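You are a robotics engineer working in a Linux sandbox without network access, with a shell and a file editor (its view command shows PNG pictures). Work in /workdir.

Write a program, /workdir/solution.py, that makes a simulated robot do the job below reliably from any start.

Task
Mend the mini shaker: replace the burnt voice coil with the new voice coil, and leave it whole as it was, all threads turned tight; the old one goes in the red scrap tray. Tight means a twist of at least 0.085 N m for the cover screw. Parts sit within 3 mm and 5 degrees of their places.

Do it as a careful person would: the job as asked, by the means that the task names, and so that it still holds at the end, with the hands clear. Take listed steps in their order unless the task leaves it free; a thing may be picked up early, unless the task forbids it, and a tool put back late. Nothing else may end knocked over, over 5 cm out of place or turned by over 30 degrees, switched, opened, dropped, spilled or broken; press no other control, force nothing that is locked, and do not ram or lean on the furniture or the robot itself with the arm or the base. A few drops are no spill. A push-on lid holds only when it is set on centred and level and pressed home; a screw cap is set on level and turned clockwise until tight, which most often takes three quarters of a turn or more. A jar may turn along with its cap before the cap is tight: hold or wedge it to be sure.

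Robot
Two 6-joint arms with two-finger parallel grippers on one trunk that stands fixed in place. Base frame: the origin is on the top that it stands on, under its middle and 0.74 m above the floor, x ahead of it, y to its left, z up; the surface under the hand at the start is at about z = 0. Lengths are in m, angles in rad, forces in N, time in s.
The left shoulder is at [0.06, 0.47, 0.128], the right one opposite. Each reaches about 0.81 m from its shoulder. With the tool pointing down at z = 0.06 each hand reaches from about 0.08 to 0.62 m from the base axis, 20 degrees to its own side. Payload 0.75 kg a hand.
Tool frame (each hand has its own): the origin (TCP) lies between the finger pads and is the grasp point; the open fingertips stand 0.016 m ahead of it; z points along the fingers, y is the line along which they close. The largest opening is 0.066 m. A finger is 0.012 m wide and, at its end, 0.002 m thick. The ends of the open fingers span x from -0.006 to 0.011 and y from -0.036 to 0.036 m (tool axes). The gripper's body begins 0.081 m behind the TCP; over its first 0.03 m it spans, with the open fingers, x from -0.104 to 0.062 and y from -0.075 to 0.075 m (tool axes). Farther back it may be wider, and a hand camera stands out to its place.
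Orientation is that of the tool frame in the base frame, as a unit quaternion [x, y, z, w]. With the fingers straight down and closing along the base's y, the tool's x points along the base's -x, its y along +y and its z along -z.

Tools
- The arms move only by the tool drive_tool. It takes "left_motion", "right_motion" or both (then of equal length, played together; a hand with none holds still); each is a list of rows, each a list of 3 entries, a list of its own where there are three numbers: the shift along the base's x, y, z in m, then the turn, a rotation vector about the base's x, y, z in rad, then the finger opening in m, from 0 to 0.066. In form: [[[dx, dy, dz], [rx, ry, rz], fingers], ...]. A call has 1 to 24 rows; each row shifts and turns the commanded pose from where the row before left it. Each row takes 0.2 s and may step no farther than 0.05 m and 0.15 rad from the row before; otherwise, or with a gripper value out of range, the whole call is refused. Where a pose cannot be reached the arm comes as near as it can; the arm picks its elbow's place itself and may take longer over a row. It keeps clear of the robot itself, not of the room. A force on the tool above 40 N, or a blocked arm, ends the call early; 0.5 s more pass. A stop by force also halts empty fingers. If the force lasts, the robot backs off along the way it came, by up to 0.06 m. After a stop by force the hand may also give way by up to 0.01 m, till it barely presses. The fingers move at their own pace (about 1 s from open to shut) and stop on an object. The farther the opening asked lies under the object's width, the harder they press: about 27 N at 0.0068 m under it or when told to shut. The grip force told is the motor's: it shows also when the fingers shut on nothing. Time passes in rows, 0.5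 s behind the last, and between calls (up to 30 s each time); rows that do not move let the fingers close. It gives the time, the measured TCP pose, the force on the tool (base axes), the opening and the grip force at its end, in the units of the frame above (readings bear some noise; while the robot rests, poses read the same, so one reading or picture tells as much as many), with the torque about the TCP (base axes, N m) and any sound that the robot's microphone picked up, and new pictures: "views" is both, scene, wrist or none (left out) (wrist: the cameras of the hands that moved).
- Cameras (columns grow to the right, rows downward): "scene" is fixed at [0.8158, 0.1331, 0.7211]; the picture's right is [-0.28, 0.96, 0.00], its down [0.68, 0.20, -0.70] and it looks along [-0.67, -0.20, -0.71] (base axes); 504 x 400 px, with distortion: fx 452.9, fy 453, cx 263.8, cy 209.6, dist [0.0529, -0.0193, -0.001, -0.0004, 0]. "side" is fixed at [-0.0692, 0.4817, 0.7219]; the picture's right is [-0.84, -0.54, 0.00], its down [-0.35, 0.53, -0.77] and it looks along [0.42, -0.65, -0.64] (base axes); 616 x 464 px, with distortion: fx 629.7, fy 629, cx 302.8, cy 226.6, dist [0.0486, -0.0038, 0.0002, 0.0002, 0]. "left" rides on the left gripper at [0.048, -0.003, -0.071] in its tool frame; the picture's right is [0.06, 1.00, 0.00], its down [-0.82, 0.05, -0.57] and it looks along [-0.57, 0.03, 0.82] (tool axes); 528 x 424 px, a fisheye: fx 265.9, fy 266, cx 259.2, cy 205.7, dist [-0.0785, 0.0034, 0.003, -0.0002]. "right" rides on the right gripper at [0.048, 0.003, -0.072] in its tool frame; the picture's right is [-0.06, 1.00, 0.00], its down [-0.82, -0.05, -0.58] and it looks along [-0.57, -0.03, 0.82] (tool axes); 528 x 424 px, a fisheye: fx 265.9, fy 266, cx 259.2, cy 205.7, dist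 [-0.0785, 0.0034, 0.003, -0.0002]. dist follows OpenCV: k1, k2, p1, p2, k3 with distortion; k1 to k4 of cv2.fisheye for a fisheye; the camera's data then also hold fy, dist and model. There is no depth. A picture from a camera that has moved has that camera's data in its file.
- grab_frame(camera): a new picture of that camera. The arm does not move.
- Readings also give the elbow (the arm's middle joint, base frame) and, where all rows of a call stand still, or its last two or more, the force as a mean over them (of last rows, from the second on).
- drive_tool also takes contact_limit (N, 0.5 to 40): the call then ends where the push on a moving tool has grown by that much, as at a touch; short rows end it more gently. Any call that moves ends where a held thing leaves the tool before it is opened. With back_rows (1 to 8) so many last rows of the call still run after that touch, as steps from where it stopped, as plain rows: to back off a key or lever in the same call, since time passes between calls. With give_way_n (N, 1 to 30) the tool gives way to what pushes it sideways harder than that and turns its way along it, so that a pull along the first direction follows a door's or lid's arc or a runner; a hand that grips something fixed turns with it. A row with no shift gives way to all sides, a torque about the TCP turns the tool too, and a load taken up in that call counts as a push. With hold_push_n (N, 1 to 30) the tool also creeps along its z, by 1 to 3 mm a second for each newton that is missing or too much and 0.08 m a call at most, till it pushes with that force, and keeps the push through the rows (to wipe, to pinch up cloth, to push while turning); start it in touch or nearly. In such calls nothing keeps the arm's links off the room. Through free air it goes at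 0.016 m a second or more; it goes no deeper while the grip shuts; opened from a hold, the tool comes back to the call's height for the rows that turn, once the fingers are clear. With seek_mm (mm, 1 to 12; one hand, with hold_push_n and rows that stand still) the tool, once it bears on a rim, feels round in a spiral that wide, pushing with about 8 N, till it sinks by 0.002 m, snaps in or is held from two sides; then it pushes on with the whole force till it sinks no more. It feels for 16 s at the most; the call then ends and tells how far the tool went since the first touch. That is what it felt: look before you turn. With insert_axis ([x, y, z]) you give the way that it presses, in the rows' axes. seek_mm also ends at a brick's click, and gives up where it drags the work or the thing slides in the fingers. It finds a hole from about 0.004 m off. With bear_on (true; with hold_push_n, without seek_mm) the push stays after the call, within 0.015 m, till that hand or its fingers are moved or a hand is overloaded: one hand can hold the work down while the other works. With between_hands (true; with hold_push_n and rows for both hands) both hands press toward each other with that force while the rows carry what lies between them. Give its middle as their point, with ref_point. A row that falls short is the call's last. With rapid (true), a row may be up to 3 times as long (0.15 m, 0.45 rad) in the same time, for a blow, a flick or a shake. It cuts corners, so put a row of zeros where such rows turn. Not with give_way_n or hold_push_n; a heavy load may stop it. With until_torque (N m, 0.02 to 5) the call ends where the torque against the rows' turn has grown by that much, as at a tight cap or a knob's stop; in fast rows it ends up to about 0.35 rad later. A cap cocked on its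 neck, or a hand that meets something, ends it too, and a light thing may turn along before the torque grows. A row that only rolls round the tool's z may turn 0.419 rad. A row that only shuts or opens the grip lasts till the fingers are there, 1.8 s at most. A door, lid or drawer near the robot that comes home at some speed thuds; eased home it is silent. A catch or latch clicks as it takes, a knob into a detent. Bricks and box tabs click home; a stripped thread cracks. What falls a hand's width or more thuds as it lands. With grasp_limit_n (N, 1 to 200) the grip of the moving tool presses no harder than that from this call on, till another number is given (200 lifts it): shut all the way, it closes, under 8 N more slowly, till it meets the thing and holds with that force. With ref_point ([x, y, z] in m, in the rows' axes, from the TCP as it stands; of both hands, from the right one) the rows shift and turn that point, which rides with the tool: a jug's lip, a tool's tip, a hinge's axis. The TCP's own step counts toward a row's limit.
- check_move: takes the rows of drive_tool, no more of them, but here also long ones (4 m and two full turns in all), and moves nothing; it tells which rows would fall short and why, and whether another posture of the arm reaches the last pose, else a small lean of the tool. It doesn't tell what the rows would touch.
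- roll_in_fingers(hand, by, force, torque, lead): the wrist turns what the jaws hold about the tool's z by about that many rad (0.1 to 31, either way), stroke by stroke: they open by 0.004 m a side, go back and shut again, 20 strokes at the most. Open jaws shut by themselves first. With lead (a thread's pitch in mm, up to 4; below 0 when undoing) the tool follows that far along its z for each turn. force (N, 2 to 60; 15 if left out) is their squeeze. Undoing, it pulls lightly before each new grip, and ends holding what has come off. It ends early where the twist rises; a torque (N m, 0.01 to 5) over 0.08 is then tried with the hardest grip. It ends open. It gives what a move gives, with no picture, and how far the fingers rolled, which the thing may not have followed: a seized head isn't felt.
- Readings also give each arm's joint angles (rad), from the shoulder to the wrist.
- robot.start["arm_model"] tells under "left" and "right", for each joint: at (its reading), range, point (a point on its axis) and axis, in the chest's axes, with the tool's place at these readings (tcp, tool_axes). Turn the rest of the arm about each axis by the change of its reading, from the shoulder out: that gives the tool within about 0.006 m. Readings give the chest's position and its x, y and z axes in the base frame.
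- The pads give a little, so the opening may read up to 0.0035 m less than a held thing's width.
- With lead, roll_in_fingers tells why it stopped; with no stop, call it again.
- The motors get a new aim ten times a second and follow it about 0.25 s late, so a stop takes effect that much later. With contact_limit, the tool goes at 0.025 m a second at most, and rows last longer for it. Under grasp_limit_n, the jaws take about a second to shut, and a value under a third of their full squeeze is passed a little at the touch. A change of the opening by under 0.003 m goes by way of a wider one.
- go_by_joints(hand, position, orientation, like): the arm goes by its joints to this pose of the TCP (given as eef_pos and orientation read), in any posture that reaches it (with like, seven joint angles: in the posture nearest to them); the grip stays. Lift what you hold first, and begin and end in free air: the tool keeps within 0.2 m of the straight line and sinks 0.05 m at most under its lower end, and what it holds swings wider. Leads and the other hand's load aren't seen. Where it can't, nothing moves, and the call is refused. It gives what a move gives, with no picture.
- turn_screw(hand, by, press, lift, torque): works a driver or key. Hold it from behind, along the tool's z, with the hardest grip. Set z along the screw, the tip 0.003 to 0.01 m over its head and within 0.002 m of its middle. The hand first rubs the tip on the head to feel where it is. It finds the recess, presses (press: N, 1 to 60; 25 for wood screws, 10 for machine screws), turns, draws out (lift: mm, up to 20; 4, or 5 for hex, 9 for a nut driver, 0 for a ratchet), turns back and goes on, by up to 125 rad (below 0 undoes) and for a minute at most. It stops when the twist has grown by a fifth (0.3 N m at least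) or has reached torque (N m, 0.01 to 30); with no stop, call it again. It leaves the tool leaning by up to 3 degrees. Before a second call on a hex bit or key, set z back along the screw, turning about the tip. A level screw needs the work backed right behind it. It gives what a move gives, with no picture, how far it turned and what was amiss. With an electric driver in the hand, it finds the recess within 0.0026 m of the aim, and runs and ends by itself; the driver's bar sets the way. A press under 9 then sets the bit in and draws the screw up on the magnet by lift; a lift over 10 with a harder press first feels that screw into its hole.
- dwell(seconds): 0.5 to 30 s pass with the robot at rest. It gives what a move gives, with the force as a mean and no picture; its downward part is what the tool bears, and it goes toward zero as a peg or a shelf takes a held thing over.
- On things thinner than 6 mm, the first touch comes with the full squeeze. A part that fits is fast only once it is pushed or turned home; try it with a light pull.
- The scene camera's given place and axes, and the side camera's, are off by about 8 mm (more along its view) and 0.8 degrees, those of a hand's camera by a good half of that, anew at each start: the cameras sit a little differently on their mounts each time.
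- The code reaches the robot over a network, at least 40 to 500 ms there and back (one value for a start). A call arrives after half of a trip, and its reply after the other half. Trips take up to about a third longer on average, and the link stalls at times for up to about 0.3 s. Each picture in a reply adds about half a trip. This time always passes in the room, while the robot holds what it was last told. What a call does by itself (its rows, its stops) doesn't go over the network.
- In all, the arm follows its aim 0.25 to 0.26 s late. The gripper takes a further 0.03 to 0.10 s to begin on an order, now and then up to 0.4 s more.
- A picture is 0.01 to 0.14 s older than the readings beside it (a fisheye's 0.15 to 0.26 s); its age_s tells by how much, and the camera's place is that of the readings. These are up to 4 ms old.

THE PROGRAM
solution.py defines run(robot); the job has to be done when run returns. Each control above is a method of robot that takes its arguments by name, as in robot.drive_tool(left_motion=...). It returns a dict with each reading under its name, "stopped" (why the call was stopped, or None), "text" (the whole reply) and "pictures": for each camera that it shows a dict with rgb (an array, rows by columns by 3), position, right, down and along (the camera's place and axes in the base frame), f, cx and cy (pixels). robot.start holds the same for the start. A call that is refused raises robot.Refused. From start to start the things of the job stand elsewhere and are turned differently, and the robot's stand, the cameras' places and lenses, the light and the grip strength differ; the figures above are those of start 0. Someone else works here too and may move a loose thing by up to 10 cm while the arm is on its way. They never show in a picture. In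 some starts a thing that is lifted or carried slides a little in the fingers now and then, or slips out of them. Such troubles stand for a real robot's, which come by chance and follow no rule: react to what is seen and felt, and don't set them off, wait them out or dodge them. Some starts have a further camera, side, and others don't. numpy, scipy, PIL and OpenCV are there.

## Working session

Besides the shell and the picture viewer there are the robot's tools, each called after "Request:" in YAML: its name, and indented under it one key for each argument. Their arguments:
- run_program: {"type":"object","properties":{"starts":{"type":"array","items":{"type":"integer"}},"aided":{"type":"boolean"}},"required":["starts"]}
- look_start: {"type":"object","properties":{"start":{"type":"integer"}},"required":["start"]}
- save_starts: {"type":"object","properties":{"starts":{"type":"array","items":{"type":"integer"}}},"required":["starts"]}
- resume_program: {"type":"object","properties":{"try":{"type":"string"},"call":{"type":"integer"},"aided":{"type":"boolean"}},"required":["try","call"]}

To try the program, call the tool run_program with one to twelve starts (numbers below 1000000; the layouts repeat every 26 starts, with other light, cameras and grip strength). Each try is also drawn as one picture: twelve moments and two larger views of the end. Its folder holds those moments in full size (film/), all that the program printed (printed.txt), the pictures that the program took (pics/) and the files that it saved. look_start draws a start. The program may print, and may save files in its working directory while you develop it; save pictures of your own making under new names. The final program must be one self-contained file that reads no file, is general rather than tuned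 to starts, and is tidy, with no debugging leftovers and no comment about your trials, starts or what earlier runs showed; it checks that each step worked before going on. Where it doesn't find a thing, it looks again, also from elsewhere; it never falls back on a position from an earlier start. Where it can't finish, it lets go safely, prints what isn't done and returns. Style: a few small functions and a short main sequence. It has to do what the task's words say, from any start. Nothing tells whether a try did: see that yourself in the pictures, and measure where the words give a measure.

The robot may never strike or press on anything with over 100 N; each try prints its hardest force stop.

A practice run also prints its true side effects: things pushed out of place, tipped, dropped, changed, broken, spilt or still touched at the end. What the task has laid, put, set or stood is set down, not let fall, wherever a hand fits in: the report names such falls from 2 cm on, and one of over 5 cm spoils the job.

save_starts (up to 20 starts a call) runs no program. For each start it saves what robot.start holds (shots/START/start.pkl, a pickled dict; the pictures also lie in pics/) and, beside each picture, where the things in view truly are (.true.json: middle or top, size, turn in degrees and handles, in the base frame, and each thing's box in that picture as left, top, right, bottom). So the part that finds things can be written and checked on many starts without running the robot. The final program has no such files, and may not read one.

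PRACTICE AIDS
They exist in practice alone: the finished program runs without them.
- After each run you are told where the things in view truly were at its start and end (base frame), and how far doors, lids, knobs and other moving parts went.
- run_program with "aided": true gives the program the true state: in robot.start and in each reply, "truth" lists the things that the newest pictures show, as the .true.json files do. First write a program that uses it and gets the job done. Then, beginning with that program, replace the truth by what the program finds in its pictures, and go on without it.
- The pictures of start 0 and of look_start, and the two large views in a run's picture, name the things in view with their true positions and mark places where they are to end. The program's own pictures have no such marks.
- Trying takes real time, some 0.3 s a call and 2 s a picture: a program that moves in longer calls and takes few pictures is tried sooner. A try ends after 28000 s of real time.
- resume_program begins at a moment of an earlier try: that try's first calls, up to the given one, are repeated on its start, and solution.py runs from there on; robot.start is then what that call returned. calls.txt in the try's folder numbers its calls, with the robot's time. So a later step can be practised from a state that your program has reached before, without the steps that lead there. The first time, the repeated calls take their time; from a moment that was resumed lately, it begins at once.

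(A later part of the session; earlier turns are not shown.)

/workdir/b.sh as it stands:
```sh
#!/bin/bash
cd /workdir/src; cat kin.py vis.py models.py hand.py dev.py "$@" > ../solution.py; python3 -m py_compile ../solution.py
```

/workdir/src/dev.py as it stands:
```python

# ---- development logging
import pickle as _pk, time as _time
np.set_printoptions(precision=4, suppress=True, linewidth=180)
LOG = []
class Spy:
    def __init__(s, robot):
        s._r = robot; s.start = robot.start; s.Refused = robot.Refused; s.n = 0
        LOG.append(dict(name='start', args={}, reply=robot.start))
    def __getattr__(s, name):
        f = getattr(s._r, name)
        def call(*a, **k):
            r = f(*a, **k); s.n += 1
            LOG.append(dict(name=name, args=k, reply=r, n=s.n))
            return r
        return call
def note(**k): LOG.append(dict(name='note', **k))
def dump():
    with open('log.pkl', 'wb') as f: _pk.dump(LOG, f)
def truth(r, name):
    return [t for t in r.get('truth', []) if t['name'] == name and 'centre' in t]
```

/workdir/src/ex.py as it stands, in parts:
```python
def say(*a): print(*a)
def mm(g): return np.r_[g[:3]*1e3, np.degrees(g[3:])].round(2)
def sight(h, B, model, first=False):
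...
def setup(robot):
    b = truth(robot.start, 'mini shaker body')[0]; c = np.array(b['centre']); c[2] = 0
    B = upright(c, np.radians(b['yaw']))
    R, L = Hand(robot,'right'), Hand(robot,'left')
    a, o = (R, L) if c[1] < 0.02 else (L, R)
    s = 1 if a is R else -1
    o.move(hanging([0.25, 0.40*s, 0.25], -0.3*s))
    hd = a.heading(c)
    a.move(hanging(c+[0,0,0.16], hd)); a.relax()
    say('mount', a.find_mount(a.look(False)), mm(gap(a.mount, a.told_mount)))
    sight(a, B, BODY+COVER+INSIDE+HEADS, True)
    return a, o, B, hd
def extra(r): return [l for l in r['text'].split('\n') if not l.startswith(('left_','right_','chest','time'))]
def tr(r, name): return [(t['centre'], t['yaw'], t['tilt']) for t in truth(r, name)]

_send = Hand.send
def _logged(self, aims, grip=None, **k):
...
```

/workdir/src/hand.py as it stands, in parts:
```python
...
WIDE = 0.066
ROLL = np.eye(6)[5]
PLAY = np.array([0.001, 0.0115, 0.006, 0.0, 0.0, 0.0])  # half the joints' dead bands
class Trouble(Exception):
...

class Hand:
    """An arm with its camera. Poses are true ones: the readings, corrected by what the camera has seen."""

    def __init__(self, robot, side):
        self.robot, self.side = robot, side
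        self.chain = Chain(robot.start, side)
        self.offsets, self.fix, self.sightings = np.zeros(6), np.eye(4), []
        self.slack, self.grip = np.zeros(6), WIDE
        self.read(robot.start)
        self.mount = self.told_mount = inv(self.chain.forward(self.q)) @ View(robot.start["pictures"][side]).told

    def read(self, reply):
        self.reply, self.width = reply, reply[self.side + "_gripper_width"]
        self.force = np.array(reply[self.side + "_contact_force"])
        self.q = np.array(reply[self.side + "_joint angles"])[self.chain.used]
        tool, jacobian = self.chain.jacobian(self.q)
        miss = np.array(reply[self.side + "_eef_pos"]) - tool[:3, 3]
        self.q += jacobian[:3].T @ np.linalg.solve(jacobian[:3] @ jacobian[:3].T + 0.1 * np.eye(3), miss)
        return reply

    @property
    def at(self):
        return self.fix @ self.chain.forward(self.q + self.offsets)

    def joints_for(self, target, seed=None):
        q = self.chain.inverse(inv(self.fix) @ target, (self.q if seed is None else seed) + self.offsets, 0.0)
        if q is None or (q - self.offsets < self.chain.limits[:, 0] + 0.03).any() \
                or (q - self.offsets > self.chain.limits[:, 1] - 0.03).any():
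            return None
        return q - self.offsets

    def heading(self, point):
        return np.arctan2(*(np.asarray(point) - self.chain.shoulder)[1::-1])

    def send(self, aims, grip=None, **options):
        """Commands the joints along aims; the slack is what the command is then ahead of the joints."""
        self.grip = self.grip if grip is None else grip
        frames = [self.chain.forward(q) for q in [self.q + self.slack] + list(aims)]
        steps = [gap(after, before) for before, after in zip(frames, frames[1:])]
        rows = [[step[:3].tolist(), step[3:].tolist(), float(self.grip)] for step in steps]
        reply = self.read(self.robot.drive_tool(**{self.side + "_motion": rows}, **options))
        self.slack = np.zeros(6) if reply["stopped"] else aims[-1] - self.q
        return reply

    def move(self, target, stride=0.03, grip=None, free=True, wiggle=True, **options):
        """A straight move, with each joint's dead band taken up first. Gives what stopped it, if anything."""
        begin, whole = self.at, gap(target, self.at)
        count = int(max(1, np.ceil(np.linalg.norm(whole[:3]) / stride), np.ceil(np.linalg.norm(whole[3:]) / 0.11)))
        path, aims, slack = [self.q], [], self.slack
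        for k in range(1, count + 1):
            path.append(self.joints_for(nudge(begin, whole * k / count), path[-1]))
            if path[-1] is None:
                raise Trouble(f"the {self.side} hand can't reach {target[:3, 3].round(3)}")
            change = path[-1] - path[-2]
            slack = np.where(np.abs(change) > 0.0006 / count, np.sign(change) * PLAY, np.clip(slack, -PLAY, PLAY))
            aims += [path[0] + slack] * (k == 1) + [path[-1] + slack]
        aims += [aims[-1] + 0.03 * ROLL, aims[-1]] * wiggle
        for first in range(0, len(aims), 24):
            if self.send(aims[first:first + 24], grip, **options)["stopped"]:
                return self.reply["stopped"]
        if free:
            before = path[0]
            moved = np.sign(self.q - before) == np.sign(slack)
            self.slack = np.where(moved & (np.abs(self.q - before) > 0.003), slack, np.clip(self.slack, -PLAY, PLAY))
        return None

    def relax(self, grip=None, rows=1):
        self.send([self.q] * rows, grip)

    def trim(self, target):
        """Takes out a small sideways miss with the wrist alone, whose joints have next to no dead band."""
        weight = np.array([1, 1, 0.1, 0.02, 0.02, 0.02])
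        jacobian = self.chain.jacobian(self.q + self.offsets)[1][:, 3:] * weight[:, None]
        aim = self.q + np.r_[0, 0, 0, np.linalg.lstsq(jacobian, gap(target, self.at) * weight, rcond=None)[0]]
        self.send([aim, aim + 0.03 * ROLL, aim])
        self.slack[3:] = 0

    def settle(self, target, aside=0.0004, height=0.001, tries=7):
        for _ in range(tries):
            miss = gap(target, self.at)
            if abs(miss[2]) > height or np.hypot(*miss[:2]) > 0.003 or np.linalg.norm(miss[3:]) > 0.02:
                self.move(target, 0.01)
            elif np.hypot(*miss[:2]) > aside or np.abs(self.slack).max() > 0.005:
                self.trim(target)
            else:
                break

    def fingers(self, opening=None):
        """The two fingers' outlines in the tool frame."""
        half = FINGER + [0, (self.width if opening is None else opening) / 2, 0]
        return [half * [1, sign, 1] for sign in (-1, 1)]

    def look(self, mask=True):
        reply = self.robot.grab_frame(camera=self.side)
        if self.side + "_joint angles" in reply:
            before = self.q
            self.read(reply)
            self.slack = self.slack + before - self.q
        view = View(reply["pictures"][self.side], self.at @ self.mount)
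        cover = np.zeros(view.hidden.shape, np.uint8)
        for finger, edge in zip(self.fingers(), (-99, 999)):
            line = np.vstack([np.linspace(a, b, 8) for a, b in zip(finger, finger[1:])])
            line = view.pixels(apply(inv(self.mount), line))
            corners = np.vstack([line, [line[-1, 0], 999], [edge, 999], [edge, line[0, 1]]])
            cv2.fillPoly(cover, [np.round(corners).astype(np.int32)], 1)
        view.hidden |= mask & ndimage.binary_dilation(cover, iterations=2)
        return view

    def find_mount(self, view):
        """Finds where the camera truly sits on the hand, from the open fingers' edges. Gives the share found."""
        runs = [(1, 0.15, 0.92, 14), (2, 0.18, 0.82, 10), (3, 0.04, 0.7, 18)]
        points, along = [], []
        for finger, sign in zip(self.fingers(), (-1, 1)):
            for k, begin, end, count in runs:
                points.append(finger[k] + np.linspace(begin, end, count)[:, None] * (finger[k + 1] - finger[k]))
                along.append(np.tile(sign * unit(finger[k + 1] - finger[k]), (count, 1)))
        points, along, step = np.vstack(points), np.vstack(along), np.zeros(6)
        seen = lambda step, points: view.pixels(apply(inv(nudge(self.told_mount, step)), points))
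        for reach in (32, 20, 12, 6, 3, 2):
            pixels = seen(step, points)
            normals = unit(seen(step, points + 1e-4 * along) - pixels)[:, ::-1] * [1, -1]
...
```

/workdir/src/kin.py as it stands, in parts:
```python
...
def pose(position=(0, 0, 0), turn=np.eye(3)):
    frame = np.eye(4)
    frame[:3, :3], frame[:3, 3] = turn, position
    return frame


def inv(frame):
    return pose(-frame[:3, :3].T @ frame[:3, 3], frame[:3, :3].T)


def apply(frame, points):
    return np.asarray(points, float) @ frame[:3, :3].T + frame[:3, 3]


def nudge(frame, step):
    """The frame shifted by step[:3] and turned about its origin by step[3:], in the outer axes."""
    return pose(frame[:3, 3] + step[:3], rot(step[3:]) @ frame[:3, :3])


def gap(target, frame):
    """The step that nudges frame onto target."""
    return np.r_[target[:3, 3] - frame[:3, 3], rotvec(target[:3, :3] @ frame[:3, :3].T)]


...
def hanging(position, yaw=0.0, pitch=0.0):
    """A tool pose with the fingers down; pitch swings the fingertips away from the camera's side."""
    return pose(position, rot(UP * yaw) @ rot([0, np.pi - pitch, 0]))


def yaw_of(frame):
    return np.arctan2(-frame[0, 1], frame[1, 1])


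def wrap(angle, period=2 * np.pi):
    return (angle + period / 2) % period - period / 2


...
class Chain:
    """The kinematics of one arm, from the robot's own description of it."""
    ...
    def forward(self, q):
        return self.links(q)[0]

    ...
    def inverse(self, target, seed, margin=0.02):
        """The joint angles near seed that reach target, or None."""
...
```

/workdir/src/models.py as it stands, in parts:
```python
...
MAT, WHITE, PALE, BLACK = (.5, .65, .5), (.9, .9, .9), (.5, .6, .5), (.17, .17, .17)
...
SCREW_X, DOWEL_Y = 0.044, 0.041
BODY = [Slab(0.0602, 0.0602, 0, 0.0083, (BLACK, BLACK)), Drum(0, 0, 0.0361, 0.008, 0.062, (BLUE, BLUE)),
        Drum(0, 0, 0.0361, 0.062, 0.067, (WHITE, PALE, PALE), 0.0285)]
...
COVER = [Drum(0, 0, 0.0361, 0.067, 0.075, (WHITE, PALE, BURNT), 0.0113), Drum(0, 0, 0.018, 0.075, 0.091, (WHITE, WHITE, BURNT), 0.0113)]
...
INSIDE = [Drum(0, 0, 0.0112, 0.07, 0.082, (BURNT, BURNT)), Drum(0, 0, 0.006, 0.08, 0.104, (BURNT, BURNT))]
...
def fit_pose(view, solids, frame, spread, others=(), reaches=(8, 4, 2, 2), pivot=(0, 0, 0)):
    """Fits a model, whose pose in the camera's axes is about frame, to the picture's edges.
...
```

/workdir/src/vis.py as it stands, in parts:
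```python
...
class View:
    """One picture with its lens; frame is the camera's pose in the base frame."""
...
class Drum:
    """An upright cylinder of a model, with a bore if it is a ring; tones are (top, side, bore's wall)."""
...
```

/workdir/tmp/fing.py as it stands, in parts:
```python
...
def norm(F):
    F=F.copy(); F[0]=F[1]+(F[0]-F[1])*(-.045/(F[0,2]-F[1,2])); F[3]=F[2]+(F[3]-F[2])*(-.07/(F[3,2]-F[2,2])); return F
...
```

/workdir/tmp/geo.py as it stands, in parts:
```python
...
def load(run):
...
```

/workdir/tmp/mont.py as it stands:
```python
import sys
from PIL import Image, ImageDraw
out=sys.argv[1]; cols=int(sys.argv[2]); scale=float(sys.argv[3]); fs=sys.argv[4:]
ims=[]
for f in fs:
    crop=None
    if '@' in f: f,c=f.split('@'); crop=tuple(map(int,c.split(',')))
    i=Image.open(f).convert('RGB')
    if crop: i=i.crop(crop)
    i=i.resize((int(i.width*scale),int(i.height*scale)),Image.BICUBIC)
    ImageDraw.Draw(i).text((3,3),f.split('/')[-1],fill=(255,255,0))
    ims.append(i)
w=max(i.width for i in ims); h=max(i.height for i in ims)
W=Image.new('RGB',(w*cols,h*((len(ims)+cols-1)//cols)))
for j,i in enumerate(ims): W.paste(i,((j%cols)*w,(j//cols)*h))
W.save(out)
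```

```bash
cd /workdir && python3 - <<'EOF'
import re
s=open('src/hand.py').read()
a=s.index("class Hand:"); b=s.index("    def fingers(self")
new='''class Hand:
    """An arm with its camera. Poses are true ones: the readings, corrected by what the camera has seen."""

    def __init__(self, robot, side):
        self.robot, self.side = robot, side
        self.chain = Chain(robot.start, side)
        self.offsets, self.fix, self.sightings = np.zeros(6), np.eye(4), []
        self.sag, self.grip = np.zeros(6), WIDE
        self.read(robot.start)
        self.command = self.chain.forward(self.q)
        self.mount = self.told_mount = inv(self.command) @ View(robot.start["pictures"][side]).told

    def read(self, reply):
        self.reply, self.width = reply, reply[self.side + "_gripper_width"]
        self.force = np.array(reply[self.side + "_contact_force"])
        self.q = np.array(reply[self.side + "_joint angles"])[self.chain.used]
        tool, jacobian = self.chain.jacobian(self.q)
        miss = np.array(reply[self.side + "_eef_pos"]) - tool[:3, 3]
        self.q += jacobian[:3].T @ np.linalg.solve(jacobian[:3] @ jacobian[:3].T + 0.1 * np.eye(3), miss)
        return reply

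    @property
    def at(self):
        return self.fix @ self.chain.forward(self.q + self.offsets)

    @property
    def slack(self):
        """How far each joint's command is ahead of the joint, its sag aside."""
        return self.chain.inverse(self.command, self.q, -1.0) - self.q - self.sag

    def joints_for(self, target, seed=None):
        q = self.chain.inverse(inv(self.fix) @ target, (self.q if seed is None else seed) + self.offsets, -1.0)
        if q is None or (q - self.offsets < self.chain.limits[:, 0] + 0.04).any() \\
                or (q - self.offsets > self.chain.limits[:, 1] - 0.04).any():
            return None
        return q - self.offsets

    def heading(self, point):
        return np.arctan2(*(np.asarray(point) - self.chain.shoulder)[1::-1])

    def jump(self, target):
        """Goes by the joints, which also makes the commanded pose a known one."""
        self.command = target
        like = np.insert(self.joints_for(target), 2, 0.0)
        self.read(self.robot.go_by_joints(hand=self.side, position=target[:3, 3].tolist(), like=like.tolist(),
                                          orientation=Rotation.from_matrix(target[:3, :3]).as_quat().tolist()))

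    def drive(self, steps, grip=None, **options):
        self.grip = self.grip if grip is None else grip
        rows = [[step[:3].tolist(), step[3:].tolist(), float(self.grip)] for step in steps]
        reply = self.read(self.robot.drive_tool(**{self.side + "_motion": rows}, **options))
        for step in steps:
            self.command = nudge(self.command, step)
        if reply["stopped"]:
            self.command = self.chain.forward(self.q)
        return reply["stopped"]

    def send(self, aims, grip=None, **options):
        """Commands the joints along aims. Gives what stopped it, if anything."""
        frames = [self.command] + [self.chain.forward(q + self.sag) for q in aims]
        return self.drive([gap(after, before) for before, after in zip(frames, frames[1:])], grip, **options)

    def roll(self, angle, step=0.41, **options):
        count = int(np.ceil(abs(angle) / step))
        return self.drive([np.r_[0, 0, 0, self.command[:3, 2] * angle / count]] * count, **options)

    def open_to(self, grip, **options):
        self.drive([np.zeros(6)], grip, **options)
        return self.width

    def move(self, target, stride=0.03, grip=None, free=True, wiggle=True, **options):
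        """A straight move, with each joint's dead band taken up first. Gives what stopped it, if anything."""
        begin, whole = self.at, gap(target, self.at)
        count = int(max(1, np.ceil(np.linalg.norm(whole[:3]) / stride), np.ceil(np.linalg.norm(whole[3:]) / 0.11)))
        path, aims, slack = [self.q], [], self.slack
        for k in range(1, count + 1):
            path.append(self.joints_for(nudge(begin, whole * k / count), path[-1]))
            if path[-1] is None:
                raise Trouble(f"the {self.side} hand can't reach {target[:3, 3].round(3)}")
            change = path[-1] - path[-2]
            slack = np.where(np.abs(change) > 0.0006 / count, np.sign(change) * PLAY, np.clip(slack, -PLAY, PLAY))
            aims += [path[0] + slack] * (k == 1) + [path[-1] + slack]
        aims += [aims[-1] + 0.03 * ROLL, aims[-1]] * wiggle
        for first in range(0, len(aims), 24):
            if self.send(aims[first:first + 24], grip, **options):
                return self.reply["stopped"]
        if free:
            moved = (np.sign(self.q - path[0]) == np.sign(slack)) & (np.abs(self.q - path[0]) > 0.003)
            self.sag += self.slack - np.where(moved, slack, np.clip(self.slack, -PLAY, PLAY))
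        return None

    def relax(self, grip=None, rows=1):
        self.send([self.q] * rows, grip)

    def trim(self, target):
        """Takes out a small sideways miss with the wrist alone, whose joints have next to no dead band."""
        weight = np.array([1, 1, 0.1, 0.02, 0.02, 0.02])
        jacobian = self.chain.jacobian(self.q + self.offsets)[1][:, 3:] * weight[:, None]
        aim = self.q + np.r_[0, 0, 0, np.linalg.lstsq(jacobian, gap(target, self.at) * weight, rcond=None)[0]]
        self.send([aim, aim + 0.03 * ROLL, aim])
        self.sag[3:] += self.slack[3:]

    def settle(self, target, aside=0.0004, height=0.001, tries=7):
        for _ in range(tries):
            miss = gap(target, self.at)
            if abs(miss[2]) > height or np.hypot(*miss[:2]) > 0.003 or np.linalg.norm(miss[3:]) > 0.02:
                self.move(target, 0.01)
            elif np.hypot(*miss[:2]) > aside or np.abs(self.slack).max() > 0.005:
                self.trim(target)
            else:
                break

'''
s=s[:a]+new+s[b:]
s=s.replace('''        if self.side + "_joint angles" in reply:
            before = self.q
            self.read(reply)
            self.slack = self.slack + before - self.q
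''','''        self.read(reply)
''')
open('src/hand.py','w').write(s)
s=open('src/ex.py').read()
s=s.replace("o.move(hanging([0.25, 0.40*s, 0.25], -0.3*s))","o.jump(hanging([0.25, 0.40*s, 0.25], -0.3*s))")
s=s.replace("    a.move(hanging(c+[0,0,0.16], hd)); a.relax()","    a.jump(hanging(c+[0,0,0.22], hd)); say('after jump', a.slack*1e3); a.move(hanging(c+[0,0,0.16], hd)); a.relax()")
s=s[:s.index("_send = Hand.send")]+'''_drive = Hand.drive
def _logged(self, steps, grip=None, **k):
    q, c = self.q.copy(), self.command.copy(); r = _drive(self, steps, grip, **k)
    note(side=self.side, q0=q, c0=c, c1=self.command.copy(), sag=self.sag.copy(), q1=self.q.copy(), at=self.at); return r
Hand.drive = _logged
_look = Hand.look
def _looked(self, *a, **k):
    v = _look(self, *a, **k); note(side=self.side, view=v.frame.copy(), at=self.at, mount=self.mount, hidden=v.hidden); return v
Hand.look = _looked
def head(h, v, B, s, z0):
    T = inv(v.frame) @ B
    others = [(BODY+COVER+INSIDE, T)]
    m = [Drum(s*SCREW_X,0,.00478,.075,.0803,(BLACK,BLACK)), Drum(s*SCREW_X,0,.003,.06,.075,(BLACK,BLACK))]
    best = max((fit_pose(v, m, T @ pose([0,0,z]), [.0003,.0003,.003,.001,.001,.001], others, reaches=(3,2), pivot=(s*SCREW_X,0,.078)) for z in (z0, z0+.002)), key=lambda r: r[1])
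    return (inv(T) @ best[0])[:3,3], best[1]
def tq(a): return a.reply[a.side+'_wrist_torque']
'''
open('src/ex.py','w').write(s)
EOF
cat > src/e4.py <<'EOF'
def run(robot):
    robot = Spy(robot)
    try:
        a, o, B, hd = setup(robot); M = BODY+COVER+INSIDE
        for s in (1,-1):
            S = apply(B, [s*SCREW_X, 0, 0])
            y0 = hd - 2.7; rise = 0
            a.move(hanging(S+[0,0,.135], hd), grip=0.018); sight(a, B, M)
            T = hanging(S+[0,0,.105], y0); a.move(T); a.settle(T); sight(a, B, M)
            for k in range(10):
                T = hanging(S+[0,0,.0925+rise], y0)
                a.settle(T, height=.0013)
                g0 = mm(gap(a.at, T))
                w = a.open_to(0)
                a.roll(-5.4)
                say(k, g0, 'w', w, a.width, mm(gap(a.at, T)), 'F', a.force, tq(a), extra(a.reply)[1:], (a.slack*1e3).round())
                a.open_to(0.018)
                rise = min(rise+.00086, .007)
                a.roll(5.4)
                if k in (3,7,8,9):
                    v = sight(a, B, M); d, sh = head(a, v, B, s, rise)
                    say('   head', (d*1e3).round(2), round(sh,2), tr(a.reply, 'cover screw'), robot.n)
            a.move(pose([0,0,.04]) @ a.at)
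        c = B[:3,3]; yaw = yaw_of(B); yaw = hd + wrap(yaw - hd, np.pi)
        a.move(hanging(c+[0,0,.14], yaw), grip=.055); sight(a, B, M)
        say('n', robot.n)
        T = hanging(c+[0,0,.096], yaw); a.move(T, .01); a.settle(T); sight(a, B, M)
        say('cover w', a.open_to(0))
        for z in (.005,.01,.02,.05):
            a.move(pose([0,0,z]) @ T, .005); a.look()
            say(z, mm(gap(a.at, T)), a.force, a.width, tr(a.reply, 'cover screw'), tr(a.reply, 'shaker cover'), tr(a.reply, 'mini shaker body'), extra(a.reply)[1:])
    finally: dump()
EOF
./b.sh ex.py e4.py
```

```text
(no output)
```

Request:
run_program:
  starts: [4]
  aided: true

```text
start 4: the program crashed; ended at 6 s after 5 calls; force stops 0; side effects: none; picture: runs/011_start4/film.png
truly, at the start (base frame, m): mini shaker body middle [0.286, -0.109, 0.038], turned -123.0 degrees; new voice coil middle [0.375, -0.261, 0.031], turned -23.0 degrees; flexure ring middle [0.286, -0.109, 0.072], turned -123.0 degrees; shaker cover middle [0.286, -0.109, 0.079], turned -123.0 degrees; cover screw middle [0.31, -0.072, 0.07], turned -123.0 degrees; cover screw middle [0.262, -0.146, 0.07], turned -123.0 degrees; burnt voice coil middle [0.286, -0.109, 0.074], turned -123.0 degrees; red scrap tray top [0.365, 0.165, 0.004], turned -121.0 degrees; red scrap tray middle [0.365, 0.165, 0.015], turned -121.0 degrees; t-handle hex key middle [0.376, -0.424, 0.059], turned 14.0 degrees; spares board middle [0.347, -0.39, 0.02], turned -76.0 degrees; shaker leaflet middle [0.587, -0.033, 0.133], turned -82.0 degrees; orange t-shirt middle [0.621, -0.427, 0.03], its own corners (two of the hem, then the upper outer ends) [[0.589, -0.438, 0.009], [0.614, -0.445, 0.001], [0.679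, -0.513, 0.001], [0.594, -0.327, 0.002]], the middle of its top edge [0.664, -0.41, 0.002], 22% lying open; red shop towel middle [0.62, 0.306, 0.023], its own corners [[0.692, 0.294, 0.011], [0.677, 0.224, 0.001], [0.648, 0.249, 0.02], [0.576, 0.405, 0.001]], 21% lying open; blue shop towel middle [0.35, 0.438, 0.016], its own corners [[0.361, 0.476, 0.001], [0.429, 0.432, 0.019], [0.403, 0.453, 0.019], [0.229, 0.484, 0.001]], 29% lying open; red lead middle [0.462, -0.571, 0.003]
truly, at the end (base frame, m): mini shaker body middle [0.286, -0.109, 0.038], turned -123.0 degrees; new voice coil middle [0.375, -0.261, 0.031], turned -23.0 degrees; flexure ring middle [0.286, -0.109, 0.072], turned -123.0 degrees; shaker cover middle [0.286, -0.109, 0.079], turned -123.0 degrees; cover screw middle [0.31, -0.072, 0.07], turned -123.0 degrees; cover screw middle [0.262, -0.146, 0.07], turned -123.0 degrees; burnt voice coil middle [0.286, -0.109, 0.074], turned -123.0 degrees; red scrap tray top [0.365, 0.165, 0.004], turned -121.0 degrees; blue shop towel middle [0.35, 0.438, 0.016], its own corners [[0.361, 0.476, 0.001], [0.429, 0.432, 0.019], [0.403, 0.453, 0.019], [0.229, 0.484, 0.001]], 29% lying open; shaker leaflet middle [0.587, -0.033, 0.133], turned -82.0 degrees; spares board middle [0.347, -0.39, 0.02], turned -76.0 degrees; red scrap tray middle [0.365, 0.165, 0.015], turned -121.0 degrees; t-handle hex key middle [0.376, -0.424, 0.059], turned 14.0 degrees; red shop towel middle [0.62, 0.306, 0.023], its own corners [[0.692, 0.294, 0.011], [0.677, 0.224, 0.001], [0.648, 0.249, 0.02], [0.576, 0.405, 0.001]], 21% lying open
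after jump [ -1.3183  -5.9066 -13.9449   1.5177  -4.7811  -2.7796]
Traceback (most recent call last):
  File "solution.py", line 588, in run
    a, o, B, hd = setup(robot); M = BODY+COVER+INSIDE
                  ~~~~~^^^^^^^
  File "solution.py", line 563, in setup
    say('mount', a.find_mount(a.look(False)), mm(gap(a.mount, a.told_mount)))
                              ~~~~~~^^^^^^^
  File "solution.py", line 576, in _looked
    v = _look(self, *a, **k); note(side=self.side, view=v.frame.copy(), at=self.at, mount=self.mount, hidden=v.hidden); return v
  File "solution.py", line 475, in look
    self.read(reply)
    ~~~~~~~~~^^^^^^^
  File "solution.py", line 369, in read
    self.reply, self.width = reply, reply[self.side + "_gripper_width"]
                                    ~~~~~^^^^^^^^^^^^^^^^^^^^^^^^^^^^^^
KeyError: 'right_gripper_width'
```

```bash
cd /workdir && python3 - <<'EOF'
import pickle
L=pickle.load(open('runs/011_start4/log.pkl','rb'))
r=[e for e in L if e['name']=='grab_frame'][0]['reply']
print({k:v for k,v in r.items() if k not in('pictures','truth')})
print({k:v for k,v in r['pictures']['right'].items() if k!='rgb'})
r=[e for e in L if e['name']=='drive_tool'][-1]['reply']
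print({k:v for k,v in r.items() if k not in('pictures','truth')})
EOF
```

```text
{'stopped': None, 'text': 'taken', 'taken': ''}
{'position': array([ 0.258 , -0.1483,  0.2226]), 'right': array([-0.8138,  0.5811, -0.0009]), 'down': array([0.4846, 0.6793, 0.5511]), 'along': array([ 0.3209,  0.4481, -0.8344]), 'f': 265.9, 'cx': 259.2, 'cy': 205.7, 'fy': 266.0, 'dist': array([-0.0785,  0.0034,  0.003 , -0.0002]), 'model': 'fisheye', 'age_s': 0.178}
{'stopped': None, 'text': "time: 5.9\nleft_eef_pos: [0.2505, 0.3998, 0.2471]\nleft_orientation: [0.147, 0.989, 0.002, -0.008]\nleft_contact_force: [5.1, -2.7, 5.2]\nleft_wrist_torque: [0.11, 0.2, 0.02]\nleft_gripper_width: 0.0659\nleft_gripper_force: 0.1\nleft_joint angles: [0.354, -0.503, 0.0, 1.983, -0.002, 1.679, 0.058]\nleft_elbow: [-0.026, 0.502, 0.4199]\nright_eef_pos: [0.2846, -0.1111, 0.1504]\nright_orientation: [-0.484, 0.875, -0.007, -0.012]\nright_contact_force: [-2.6, -4.2, -2.9]\nright_wrist_torque: [0.07, 0.03, -0.03]\nright_gripper_width: 0.0659\nright_gripper_force: 0.1\nright_joint angles: [1.011, 0.257, 0.0, 1.492, 0.0, 1.422, 0.0]\nright_elbow: [0.1312, -0.3569, 0.403]\nright joints allow a turn about the tool's z of: [2.967, -2.967]\nchest position: [-0.0001, -0.0001, 0.1279]\nchest axes: [[1.0, 0.0, 0.0], [0.0, 1.0, 0.0], [0.0, 0.0, 1.0]]", 'time': 5.9, 'left_eef_pos': [0.2505, 0.3998, 0.2471], 'left_orientation': [0.147, 0.989, 0.002, -0.008], 'left_contact_force': [5.1, -2.7, 5.2], 'left_wrist_torque': [0.11, 0.2, 0.02], 'left_gripper_width': 0.0659, 'left_gripper_force': 0.1, 'left_joint angles': [0.354, -0.503, 0.0, 1.983, -0.002, 1.679, 0.058], 'left_elbow': [-0.026, 0.502, 0.4199], 'right_eef_pos': [0.2846, -0.1111, 0.1504], 'right_orientation': [-0.484, 0.875, -0.007, -0.012], 'right_contact_force': [-2.6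, -4.2, -2.9], 'right_wrist_torque': [0.07, 0.03, -0.03], 'right_gripper_width': 0.0659, 'right_gripper_force': 0.1, 'right_joint angles': [1.011, 0.257, 0.0, 1.492, 0.0, 1.422, 0.0], 'right_elbow': [0.1312, -0.3569, 0.403], "right joints allow a turn about the tool's z of": [2.967, -2.967], 'chest position': [-0.0001, -0.0001, 0.1279], 'chest axes': [[1.0, 0.0, 0.0], [0.0, 1.0, 0.0], [0.0, 0.0, 1.0]]}
```

```bash
cd /workdir && python3 - <<'EOF'
s=open('src/hand.py').read()
s=s.replace('''        reply = self.robot.grab_frame(camera=self.side)
        self.read(reply)
        view = View(reply["pictures"][self.side], self.at @ self.mount)
''','''        view = View(self.robot.grab_frame(camera=self.side)["pictures"][self.side])
        self.q = self.chain.inverse(view.told @ inv(self.told_mount), self.q, -1.0)
        view.frame = self.at @ self.mount
''')
open('src/hand.py','w').write(s)
s=open('src/dev.py').read()
s=s.replace("            return r\n","            s.last = r\n            if 'truth' in r: TRUTH[0] = r\n            return r\n").replace("LOG = []","LOG = []; TRUTH = [None]")
open('src/dev.py','w').write(s)
s=open('src/ex.py').read()
s=s.replace("def tr(r, name): return [(t['centre'], t['yaw'], t['tilt']) for t in truth(r, name)]","def tr(name): return [(t['centre'], t['yaw'], t['tilt']) for t in truth(TRUTH[0], name)]")
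open('src/ex.py','w').write(s)
s=open('src/e4.py').read().replace("tr(a.reply, ","tr(")
open('src/e4.py','w').write(s)
EOF
./b.sh ex.py e4.py
```

```text
(no output)
```

Request:
run_program:
  starts: [4]
  aided: true

```text
start 4: the program ran to its end; ended at 329 s after 202 calls; force stops 0; side effects: ms cover is still touched; picture: runs/012_start4/film.png
truly, at the start (base frame, m): mini shaker body middle [0.286, -0.109, 0.038], turned -123.0 degrees; new voice coil middle [0.375, -0.261, 0.031], turned -23.0 degrees; flexure ring middle [0.286, -0.109, 0.072], turned -123.0 degrees; shaker cover middle [0.286, -0.109, 0.079], turned -123.0 degrees; cover screw middle [0.31, -0.072, 0.07], turned -123.0 degrees; cover screw middle [0.262, -0.146, 0.07], turned -123.0 degrees; burnt voice coil middle [0.286, -0.109, 0.074], turned -123.0 degrees; red scrap tray top [0.365, 0.165, 0.004], turned -121.0 degrees; red scrap tray middle [0.365, 0.165, 0.015], turned -121.0 degrees; t-handle hex key middle [0.376, -0.424, 0.059], turned 14.0 degrees; spares board middle [0.347, -0.39, 0.02], turned -76.0 degrees; shaker leaflet middle [0.587, -0.033, 0.133], turned -82.0 degrees; orange t-shirt middle [0.621, -0.427, 0.03], its own corners (two of the hem, then the upper outer ends) [[0.589, -0.438, 0.009], [0.614, -0.445, 0.001], [0.679, -0.513, 0.001], [0.594, -0.327, 0.002]], the middle of its top edge [0.664, -0.41, 0.002], 22% lying open; red shop towel middle [0.62, 0.306, 0.023], its own corners [[0.692, 0.294, 0.011], [0.677, 0.224, 0.001], [0.648, 0.249, 0.02], [0.576, 0.405, 0.001]], 21% lying open; blue shop towel middle [0.35, 0.438, 0.016], its own corners [[0.361, 0.476, 0.001], [0.429, 0.432, 0.019], [0.403, 0.453, 0.019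], [0.229, 0.484, 0.001]], 29% lying open; red lead middle [0.462, -0.571, 0.003]
truly, at the end (base frame, m): mini shaker body middle [0.286, -0.109, 0.038], turned -123.0 degrees; new voice coil middle [0.375, -0.261, 0.031], turned -23.0 degrees; flexure ring middle [0.286, -0.109, 0.072], turned -123.0 degrees; shaker cover middle [0.285, -0.109, 0.129], turned -123.0 degrees; cover screw middle [0.309, -0.072, 0.12], turned 63.0 degrees; cover screw middle [0.262, -0.147, 0.12], turned 64.0 degrees; burnt voice coil middle [0.286, -0.109, 0.074], turned -123.0 degrees; red scrap tray top [0.365, 0.165, 0.004], turned -121.0 degrees; blue shop towel middle [0.35, 0.438, 0.016], its own corners [[0.361, 0.476, 0.001], [0.429, 0.432, 0.019], [0.403, 0.453, 0.019], [0.229, 0.484, 0.001]], 29% lying open; shaker leaflet middle [0.587, -0.033, 0.133], turned -82.0 degrees; red scrap tray middle [0.365, 0.165, 0.015], turned -121.0 degrees; spares board middle [0.347, -0.39, 0.02], turned -76.0 degrees; t-handle hex key middle [0.376, -0.424, 0.059], turned 14.0 degrees; red shop towel middle [0.62, 0.306, 0.023], its own corners [[0.692, 0.294, 0.011], [0.677, 0.224, 0.001], [0.648, 0.249, 0.02], [0.576, 0.405, 0.001]], 21% lying open
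 0)] 134
4 [-0.11  0.21 -0.09 -0.03  0.19 -0.09] w 0.0085 0.0085 [  0.04   0.17   0.84   0.08  -0.06 -50.9 ] F [ 0.2 -0.5 -0.4] [0.22, -0.21, 0.0] [] [-1.  3. -2.  4.  2. -6.]
5 [-0.21  0.03 -0.57  0.05 -0.13  0.24] w 0.0089 0.0085 [ -0.25  -0.11   0.34   0.37  -0.14 -50.63] F [-1.9 -3.6  0.6] [0.12, -0.06, -0.01] [] [ 0.  5. -4.  0.  4. -5.]
6 [-0.37 -0.02  0.09  0.16 -0.4  -0.03] w 0.0089 0.0089 [ -0.38  -0.01   0.76   0.49  -0.38 -50.86] F [-0.3  0.1  0.4] [0.08, -0.23, 0.03] [] [-0.  3. -2.  1.  2. -5.]
7 [ 0.05 -0.14 -0.41  0.34 -0.76  0.07] w 0.0089 0.0089 [ -0.02   0.47   0.09   0.75  -0.58 -50.64] F [0.5 1.7 0.5] [0.08, -0.01, 0.01] [] [-1.  0.  2.  0. -0. -3.]
  sight share 0.81 [ 0.05  0.14 -0.13  0.03  0.02  0.17]
   head [-0.12  0.05  6.44] 0.81 [([0.31, -0.072, 0.076], 143.0, 0), ([0.262, -0.146, 0.076], 64.0, 0)] 164
8 [-0.03 -1.24  1.19 -0.14  0.03 -0.09] w 0.0078 0.0078 [ -0.72   0.13   1.16   0.11  -0.19 -50.55] F [-1.8 -1.3  0.1] [0.01, -0.04, 0.0] [] [-2.  0.  0.  2.  5. -2.]
  sight share 0.80 [-0.25 -0.42 -0.05 -0.15  0.07 -0.06]
   head [-0.21  0.18  5.35] 0.59 [([0.31, -0.072, 0.076], 122.0, 0), ([0.262, -0.146, 0.076], 64.0, 0)] 176
9 [ 0.14 -0.12 -0.36 -0.1   0.23 -0.24] w 0.0078 0.0078 [  0.25   0.4    0.56   0.05   0.19 -51.01] F [1.3 1.5 0.5] [0.2, -0.23, 0.06] [] [-0.  1.  2. -1.  2. -3.]
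  sight share 0.75 [ 0.12  0.47 -0.33  0.15 -0.08 -0.42]
   head [-0.09 -0.07  7.27] 0.87 [([0.31, -0.072, 0.076], 63.0, 0), ([0.262, -0.146, 0.076], 64.0, 0)] 184
  sight share 0.95 [ 0.33 -1.36  0.59 -0.52  0.68 -0.91]
n 188
  sight share 0.83 [ 0.14  0.39 -0.31 -0.05  0.06  0.03]
cover w 0.0355
0.005 [ 0.04  0.6   4.32  0.05 -0.06 -0.12] [-1.8  0.  -7.3] 0.0355 [([0.31, -0.072, 0.076], 63.0, 0), ([0.262, -0.146, 0.076], 64.0, 0)] [([0.286, -0.109, 0.083], -123.0, 0)] [([0.286, -0.109, 0.038], -123.0, 0)] []
0.01 [ 0.62  0.58  9.99  0.12 -0.1  -0.13] [ 2.2  5.6 -3.6] 0.0355 [([0.31, -0.072, 0.08], 63.0, 0), ([0.263, -0.146, 0.08], 64.0, 0)] [([0.286, -0.109, 0.089], -123.0, 0)] [([0.286, -0.109, 0.038], -123.0, 0)] []
0.02 [-0.37 -0.72 19.4   0.    0.2   0.06] [ 0.  -0.1 -7.4] 0.0355 [([0.309, -0.074, 0.089], 63.0, 0), ([0.262, -0.148, 0.09], 64.0, 0)] [([0.285, -0.111, 0.098], -123.0, 0)] [([0.286, -0.109, 0.038], -123.0, 0)] []
0.05 [-0.47  0.76 50.3   0.19  0.06  0.38] [-0.3  0.3 -6.9] 0.0355 [([0.309, -0.072, 0.12], 63.0, 0), ([0.262, -0.147, 0.12], 64.0, 0)] [([0.285, -0.109, 0.129], -123.0, 0)] [([0.286, -0.109, 0.038], -123.0, 0)] []
```

```bash
cd /workdir && cat runs/012_start4/printed.txt | cut -c1-220 | head -34; python3 tmp/mont.py tmp/m.png 3 1.0 $(ls runs/012_start4/pics/*_right.png | tail -6); tail -22 runs/012_start4/calls.txt | cut -c1-120
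```

```text
after jump [ -2.7886  -2.4548 -19.6674   1.7664  -2.0425  -7.7797]
mount 1.0 [-2.99  1.14  5.85  0.23 -0.36 -0.06]
  sight share 0.98 [-0.3  -5.21  1.5   0.7   3.92  0.87]
  sight share 0.74 [ 0.63 -0.37  0.23 -0.2   0.15  0.01]
  sight share 0.97 [ 0.49  0.96 -0.7   0.3  -0.47 -0.01]
0 [ 0.14 -0.29  1.43  0.02 -0.18  0.14] w 0.0078 0.0078 [  0.11   0.12   2.06   0.22  -0.13 -50.79] F [-0.4 -1.7  2.4] [0.19, -0.15, 0.04] [] [-0.  2.  1. -1.  0. -6.]
1 [ 0.16  0.07  1.26  0.17 -0.17  0.25] w 0.0078 0.0078 [  0.37   0.17   2.14   0.28  -0.36 -50.67] F [-0.5  1.6  2.6] [0.14, -0.15, 0.04] [] [ -2.   2.   1.   5.  -1. -10.]
2 [-0.35  0.11 -0.99 -0.32  0.33  0.57] w 0.0085 0.0085 [  0.23  -0.15  -0.31  -0.25   0.09 -50.58] F [1.6 3.1 0.2] [0.21, -0.11, -0.05] [] [ 1.  3. -1.  1.  2. -9.]
3 [ 0.14  0.12 -0.79 -0.06  0.18 -0.08] w 0.0089 0.0089 [  0.17   0.2    0.06   0.09  -0.02 -50.93] F [2.1 4.2 0.6] [0.23, -0.1, 0.03] [] [-1.  4. -1.  2.  2. -7.]
  sight share 0.94 [-0.24  0.06  0.32  0.01 -0.06  0.82]
   head [-0.14  0.06  3.41] 0.78 [([0.31, -0.072, 0.07], -123.0, 0), ([0.262, -0.146, 0.074], 15.0, 0)] 43
4 [-0.21 -0.07 -0.42  0.21 -0.04 -0.01] w 0.0089 0.0089 [  0.04   0.06   0.37   0.34  -0.02 -50.56] F [ 1.3  2.5 -0.4] [0.25, -0.09, 0.0] [] [-0.  3.  0.  1.  0.  0.]
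5 [-0.36  0.08 -0.72  0.6   0.16  0.01] w 0.0089 0.0089 [ -0.03  -0.22   0.     0.58   0.08 -50.69] F [ 1.   1.7 -0.2] [0.16, -0.24, 0.05] [] [-1.  4. -1.  6.  1. -6.]
6 [ 0.08 -0.18 -0.73  0.72 -0.22  0.18] w 0.0089 0.0089 [  0.13   0.1   -0.09   0.93   0.14 -50.76] F [4.7 8.  2.9] [-0.14, 0.23, -0.08] [] [ 0.  2. -0. -1.  1. -6.]
7 [ 0.22 -0.21 -0.44  0.04 -0.06  0.14] w 0.0089 0.0089 [  0.29   0.59  -0.19   0.47   0.28 -50.6 ] F [1.9 6.2 0.3] [-0.26, 0.13, 0.01] [] [ 1.  2. -2. -7.  6.  2.]
  sight share 0.93 [-0.7   0.49 -0.27  0.13  0.25  0.73]
   head [-0.24  0.41  6.69] 0.88 [([0.31, -0.072, 0.07], -123.0, 0), ([0.262, -0.146, 0.076], 168.0, 0)] 74
8 [-0.18 -0.33 -1.21  0.12  0.03 -0.16] w 0.0078 0.0078 [ -1.35   0.61  -0.68   0.27   0.1  -50.32] F [3.1 5.1 1.4] [-0.27, 0.13, -0.02] [] [-4.  2. -0. -1.  2.  4.]
  sight share 0.94 [ 0.63 -0.53 -0.05 -0.1  -0.18 -0.44]
   head [ 0.1  -0.45  5.32] 0.75 [([0.31, -0.072, 0.07], -123.0, 0), ([0.262, -0.146, 0.076], 120.0, 0)] 82
9 [-0.14 -0.07 -0.28  0.28 -0.44 -0.17] w 0.0078 0.0078 [  0.19   0.56   0.05   0.68  -0.42 -50.98] F [1.5 3.5 0. ] [0.0, 0.08, -0.06] [] [-1.  1.  0.  2.  3. -6.]
  sight share 0.94 [-0.01  0.13  0.07 -0.04 -0.09  0.24]
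   head [-0.13  0.04  6.04] 0.88 [([0.31, -0.072, 0.07], -123.0, 0), ([0.262, -0.146, 0.076], 64.0, 0)] 92
  sight share 0.99 [-0.58 -0.87  0.33  0.1   0.29 -1.28]
  sight share 0.80 [ 0.67  1.05  0.1   0.37 -0.58 -0.03]
0 [ 0.43 -0.11  0.55 -0.2  -0.44 -0.17] w 0.0078 0.0078 [ -0.08   0.08   1.33   0.07  -0.42 -50.75] F [0.2 0.8 0.2] [0.28, -0.04, 0.0] [] [-0.  2. -0. -2. -1.  0.]
1 [ 0.01  0.1   0.5  -0.1  -0.45 -0.26] w 0.0078 0.0078 [ -0.     0.13   1.33   0.2   -0.32 -50.83] F [2.  1.1 0.2] [0.31, -0.09, 0.0] [] [ 1.  2.  0. -3. -1.  2.]
2 [ 0.26 -0.09  0.44 -0.04 -0.48  0.21] w 0.0078 0.0078 [ -0.25   0.21   1.41   0.29  -0.32 -50.29] F [-0.3 -1.   0.1] [0.31, -0.06, -0.01] [] [-0.  2. -0. -3. -0.  2.]
3 [ 0.25  0.58  1.01  0.27 -0.06  0.19] w 0.0078 0.0078 [  0.64   0.38   1.97   0.33   0.08 -50.35] F [ 0.8 -0.6 -0.5] [0.12, -0.28, 0.05] [] [ 1.  2.  1. -0. -2.  2.]
  sight share 0.85 [-0.03  0.11  0.36 -0.01 -0.05  1.16]
   head [-0.11  0.02  3.67] 0.79 [([0.31, -0.072, 0.074], 3.0, 0), ([0.262, -0.146, 0.076], 64.0, 0)] 134
4 [-0.11  0.21 -0.09 -0.03  0.19 -0.09] w 0.0085 0.0085 [  0.04   0.17   0.84   0.08  -0.06 -50.9 ] F [ 0.2 -0.5 -0.4] [0.22, -0.21, 0.0] [] [-1.  3. -2.  4.  2. -6.]
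5 [-0.21  0.03 -0.57  0.05 -0.13  0.24] w 0.0089 0.0085 [ -0.25  -0.11   0.34   0.37  -0.14 -50.63] F [-1.9 -3.6  0.6] [0.12, -0.06, -0.01] [] [ 0.  5. -4.  0.  4. -5.]
6 [-0.37 -0.02  0.09  0.16 -0.4  -0.03] w 0.0089 0.0089 [ -0.38  -0.01   0.76   0.49  -0.38 -50.86] F [-0.3  0.1  0.4] [0.08, -0.23, 0.03] [] [-0.  3. -2.  1.  2. -5.]
181 299.9 s drive_tool
182 300.9 s drive_tool
183 304.2 s drive_tool
184 304.3 s grab_frame
185 306.0 s drive_tool
186 311.4 s drive_tool
187 312.8 s drive_tool
188 312.9 s grab_frame
189 315.2 s drive_tool
190 316.6 s drive_tool
191 317.8 s drive_tool
192 319.0 s drive_tool
193 319.0 s grab_frame
194 320.8 s drive_tool
195 322.2 s drive_tool
196 322.3 s grab_frame
197 324.0 s drive_tool
198 324.1 s grab_frame
199 325.9 s drive_tool
200 326.0 s grab_frame
201 328.6 s drive_tool
202 328.7 s grab_frame
```

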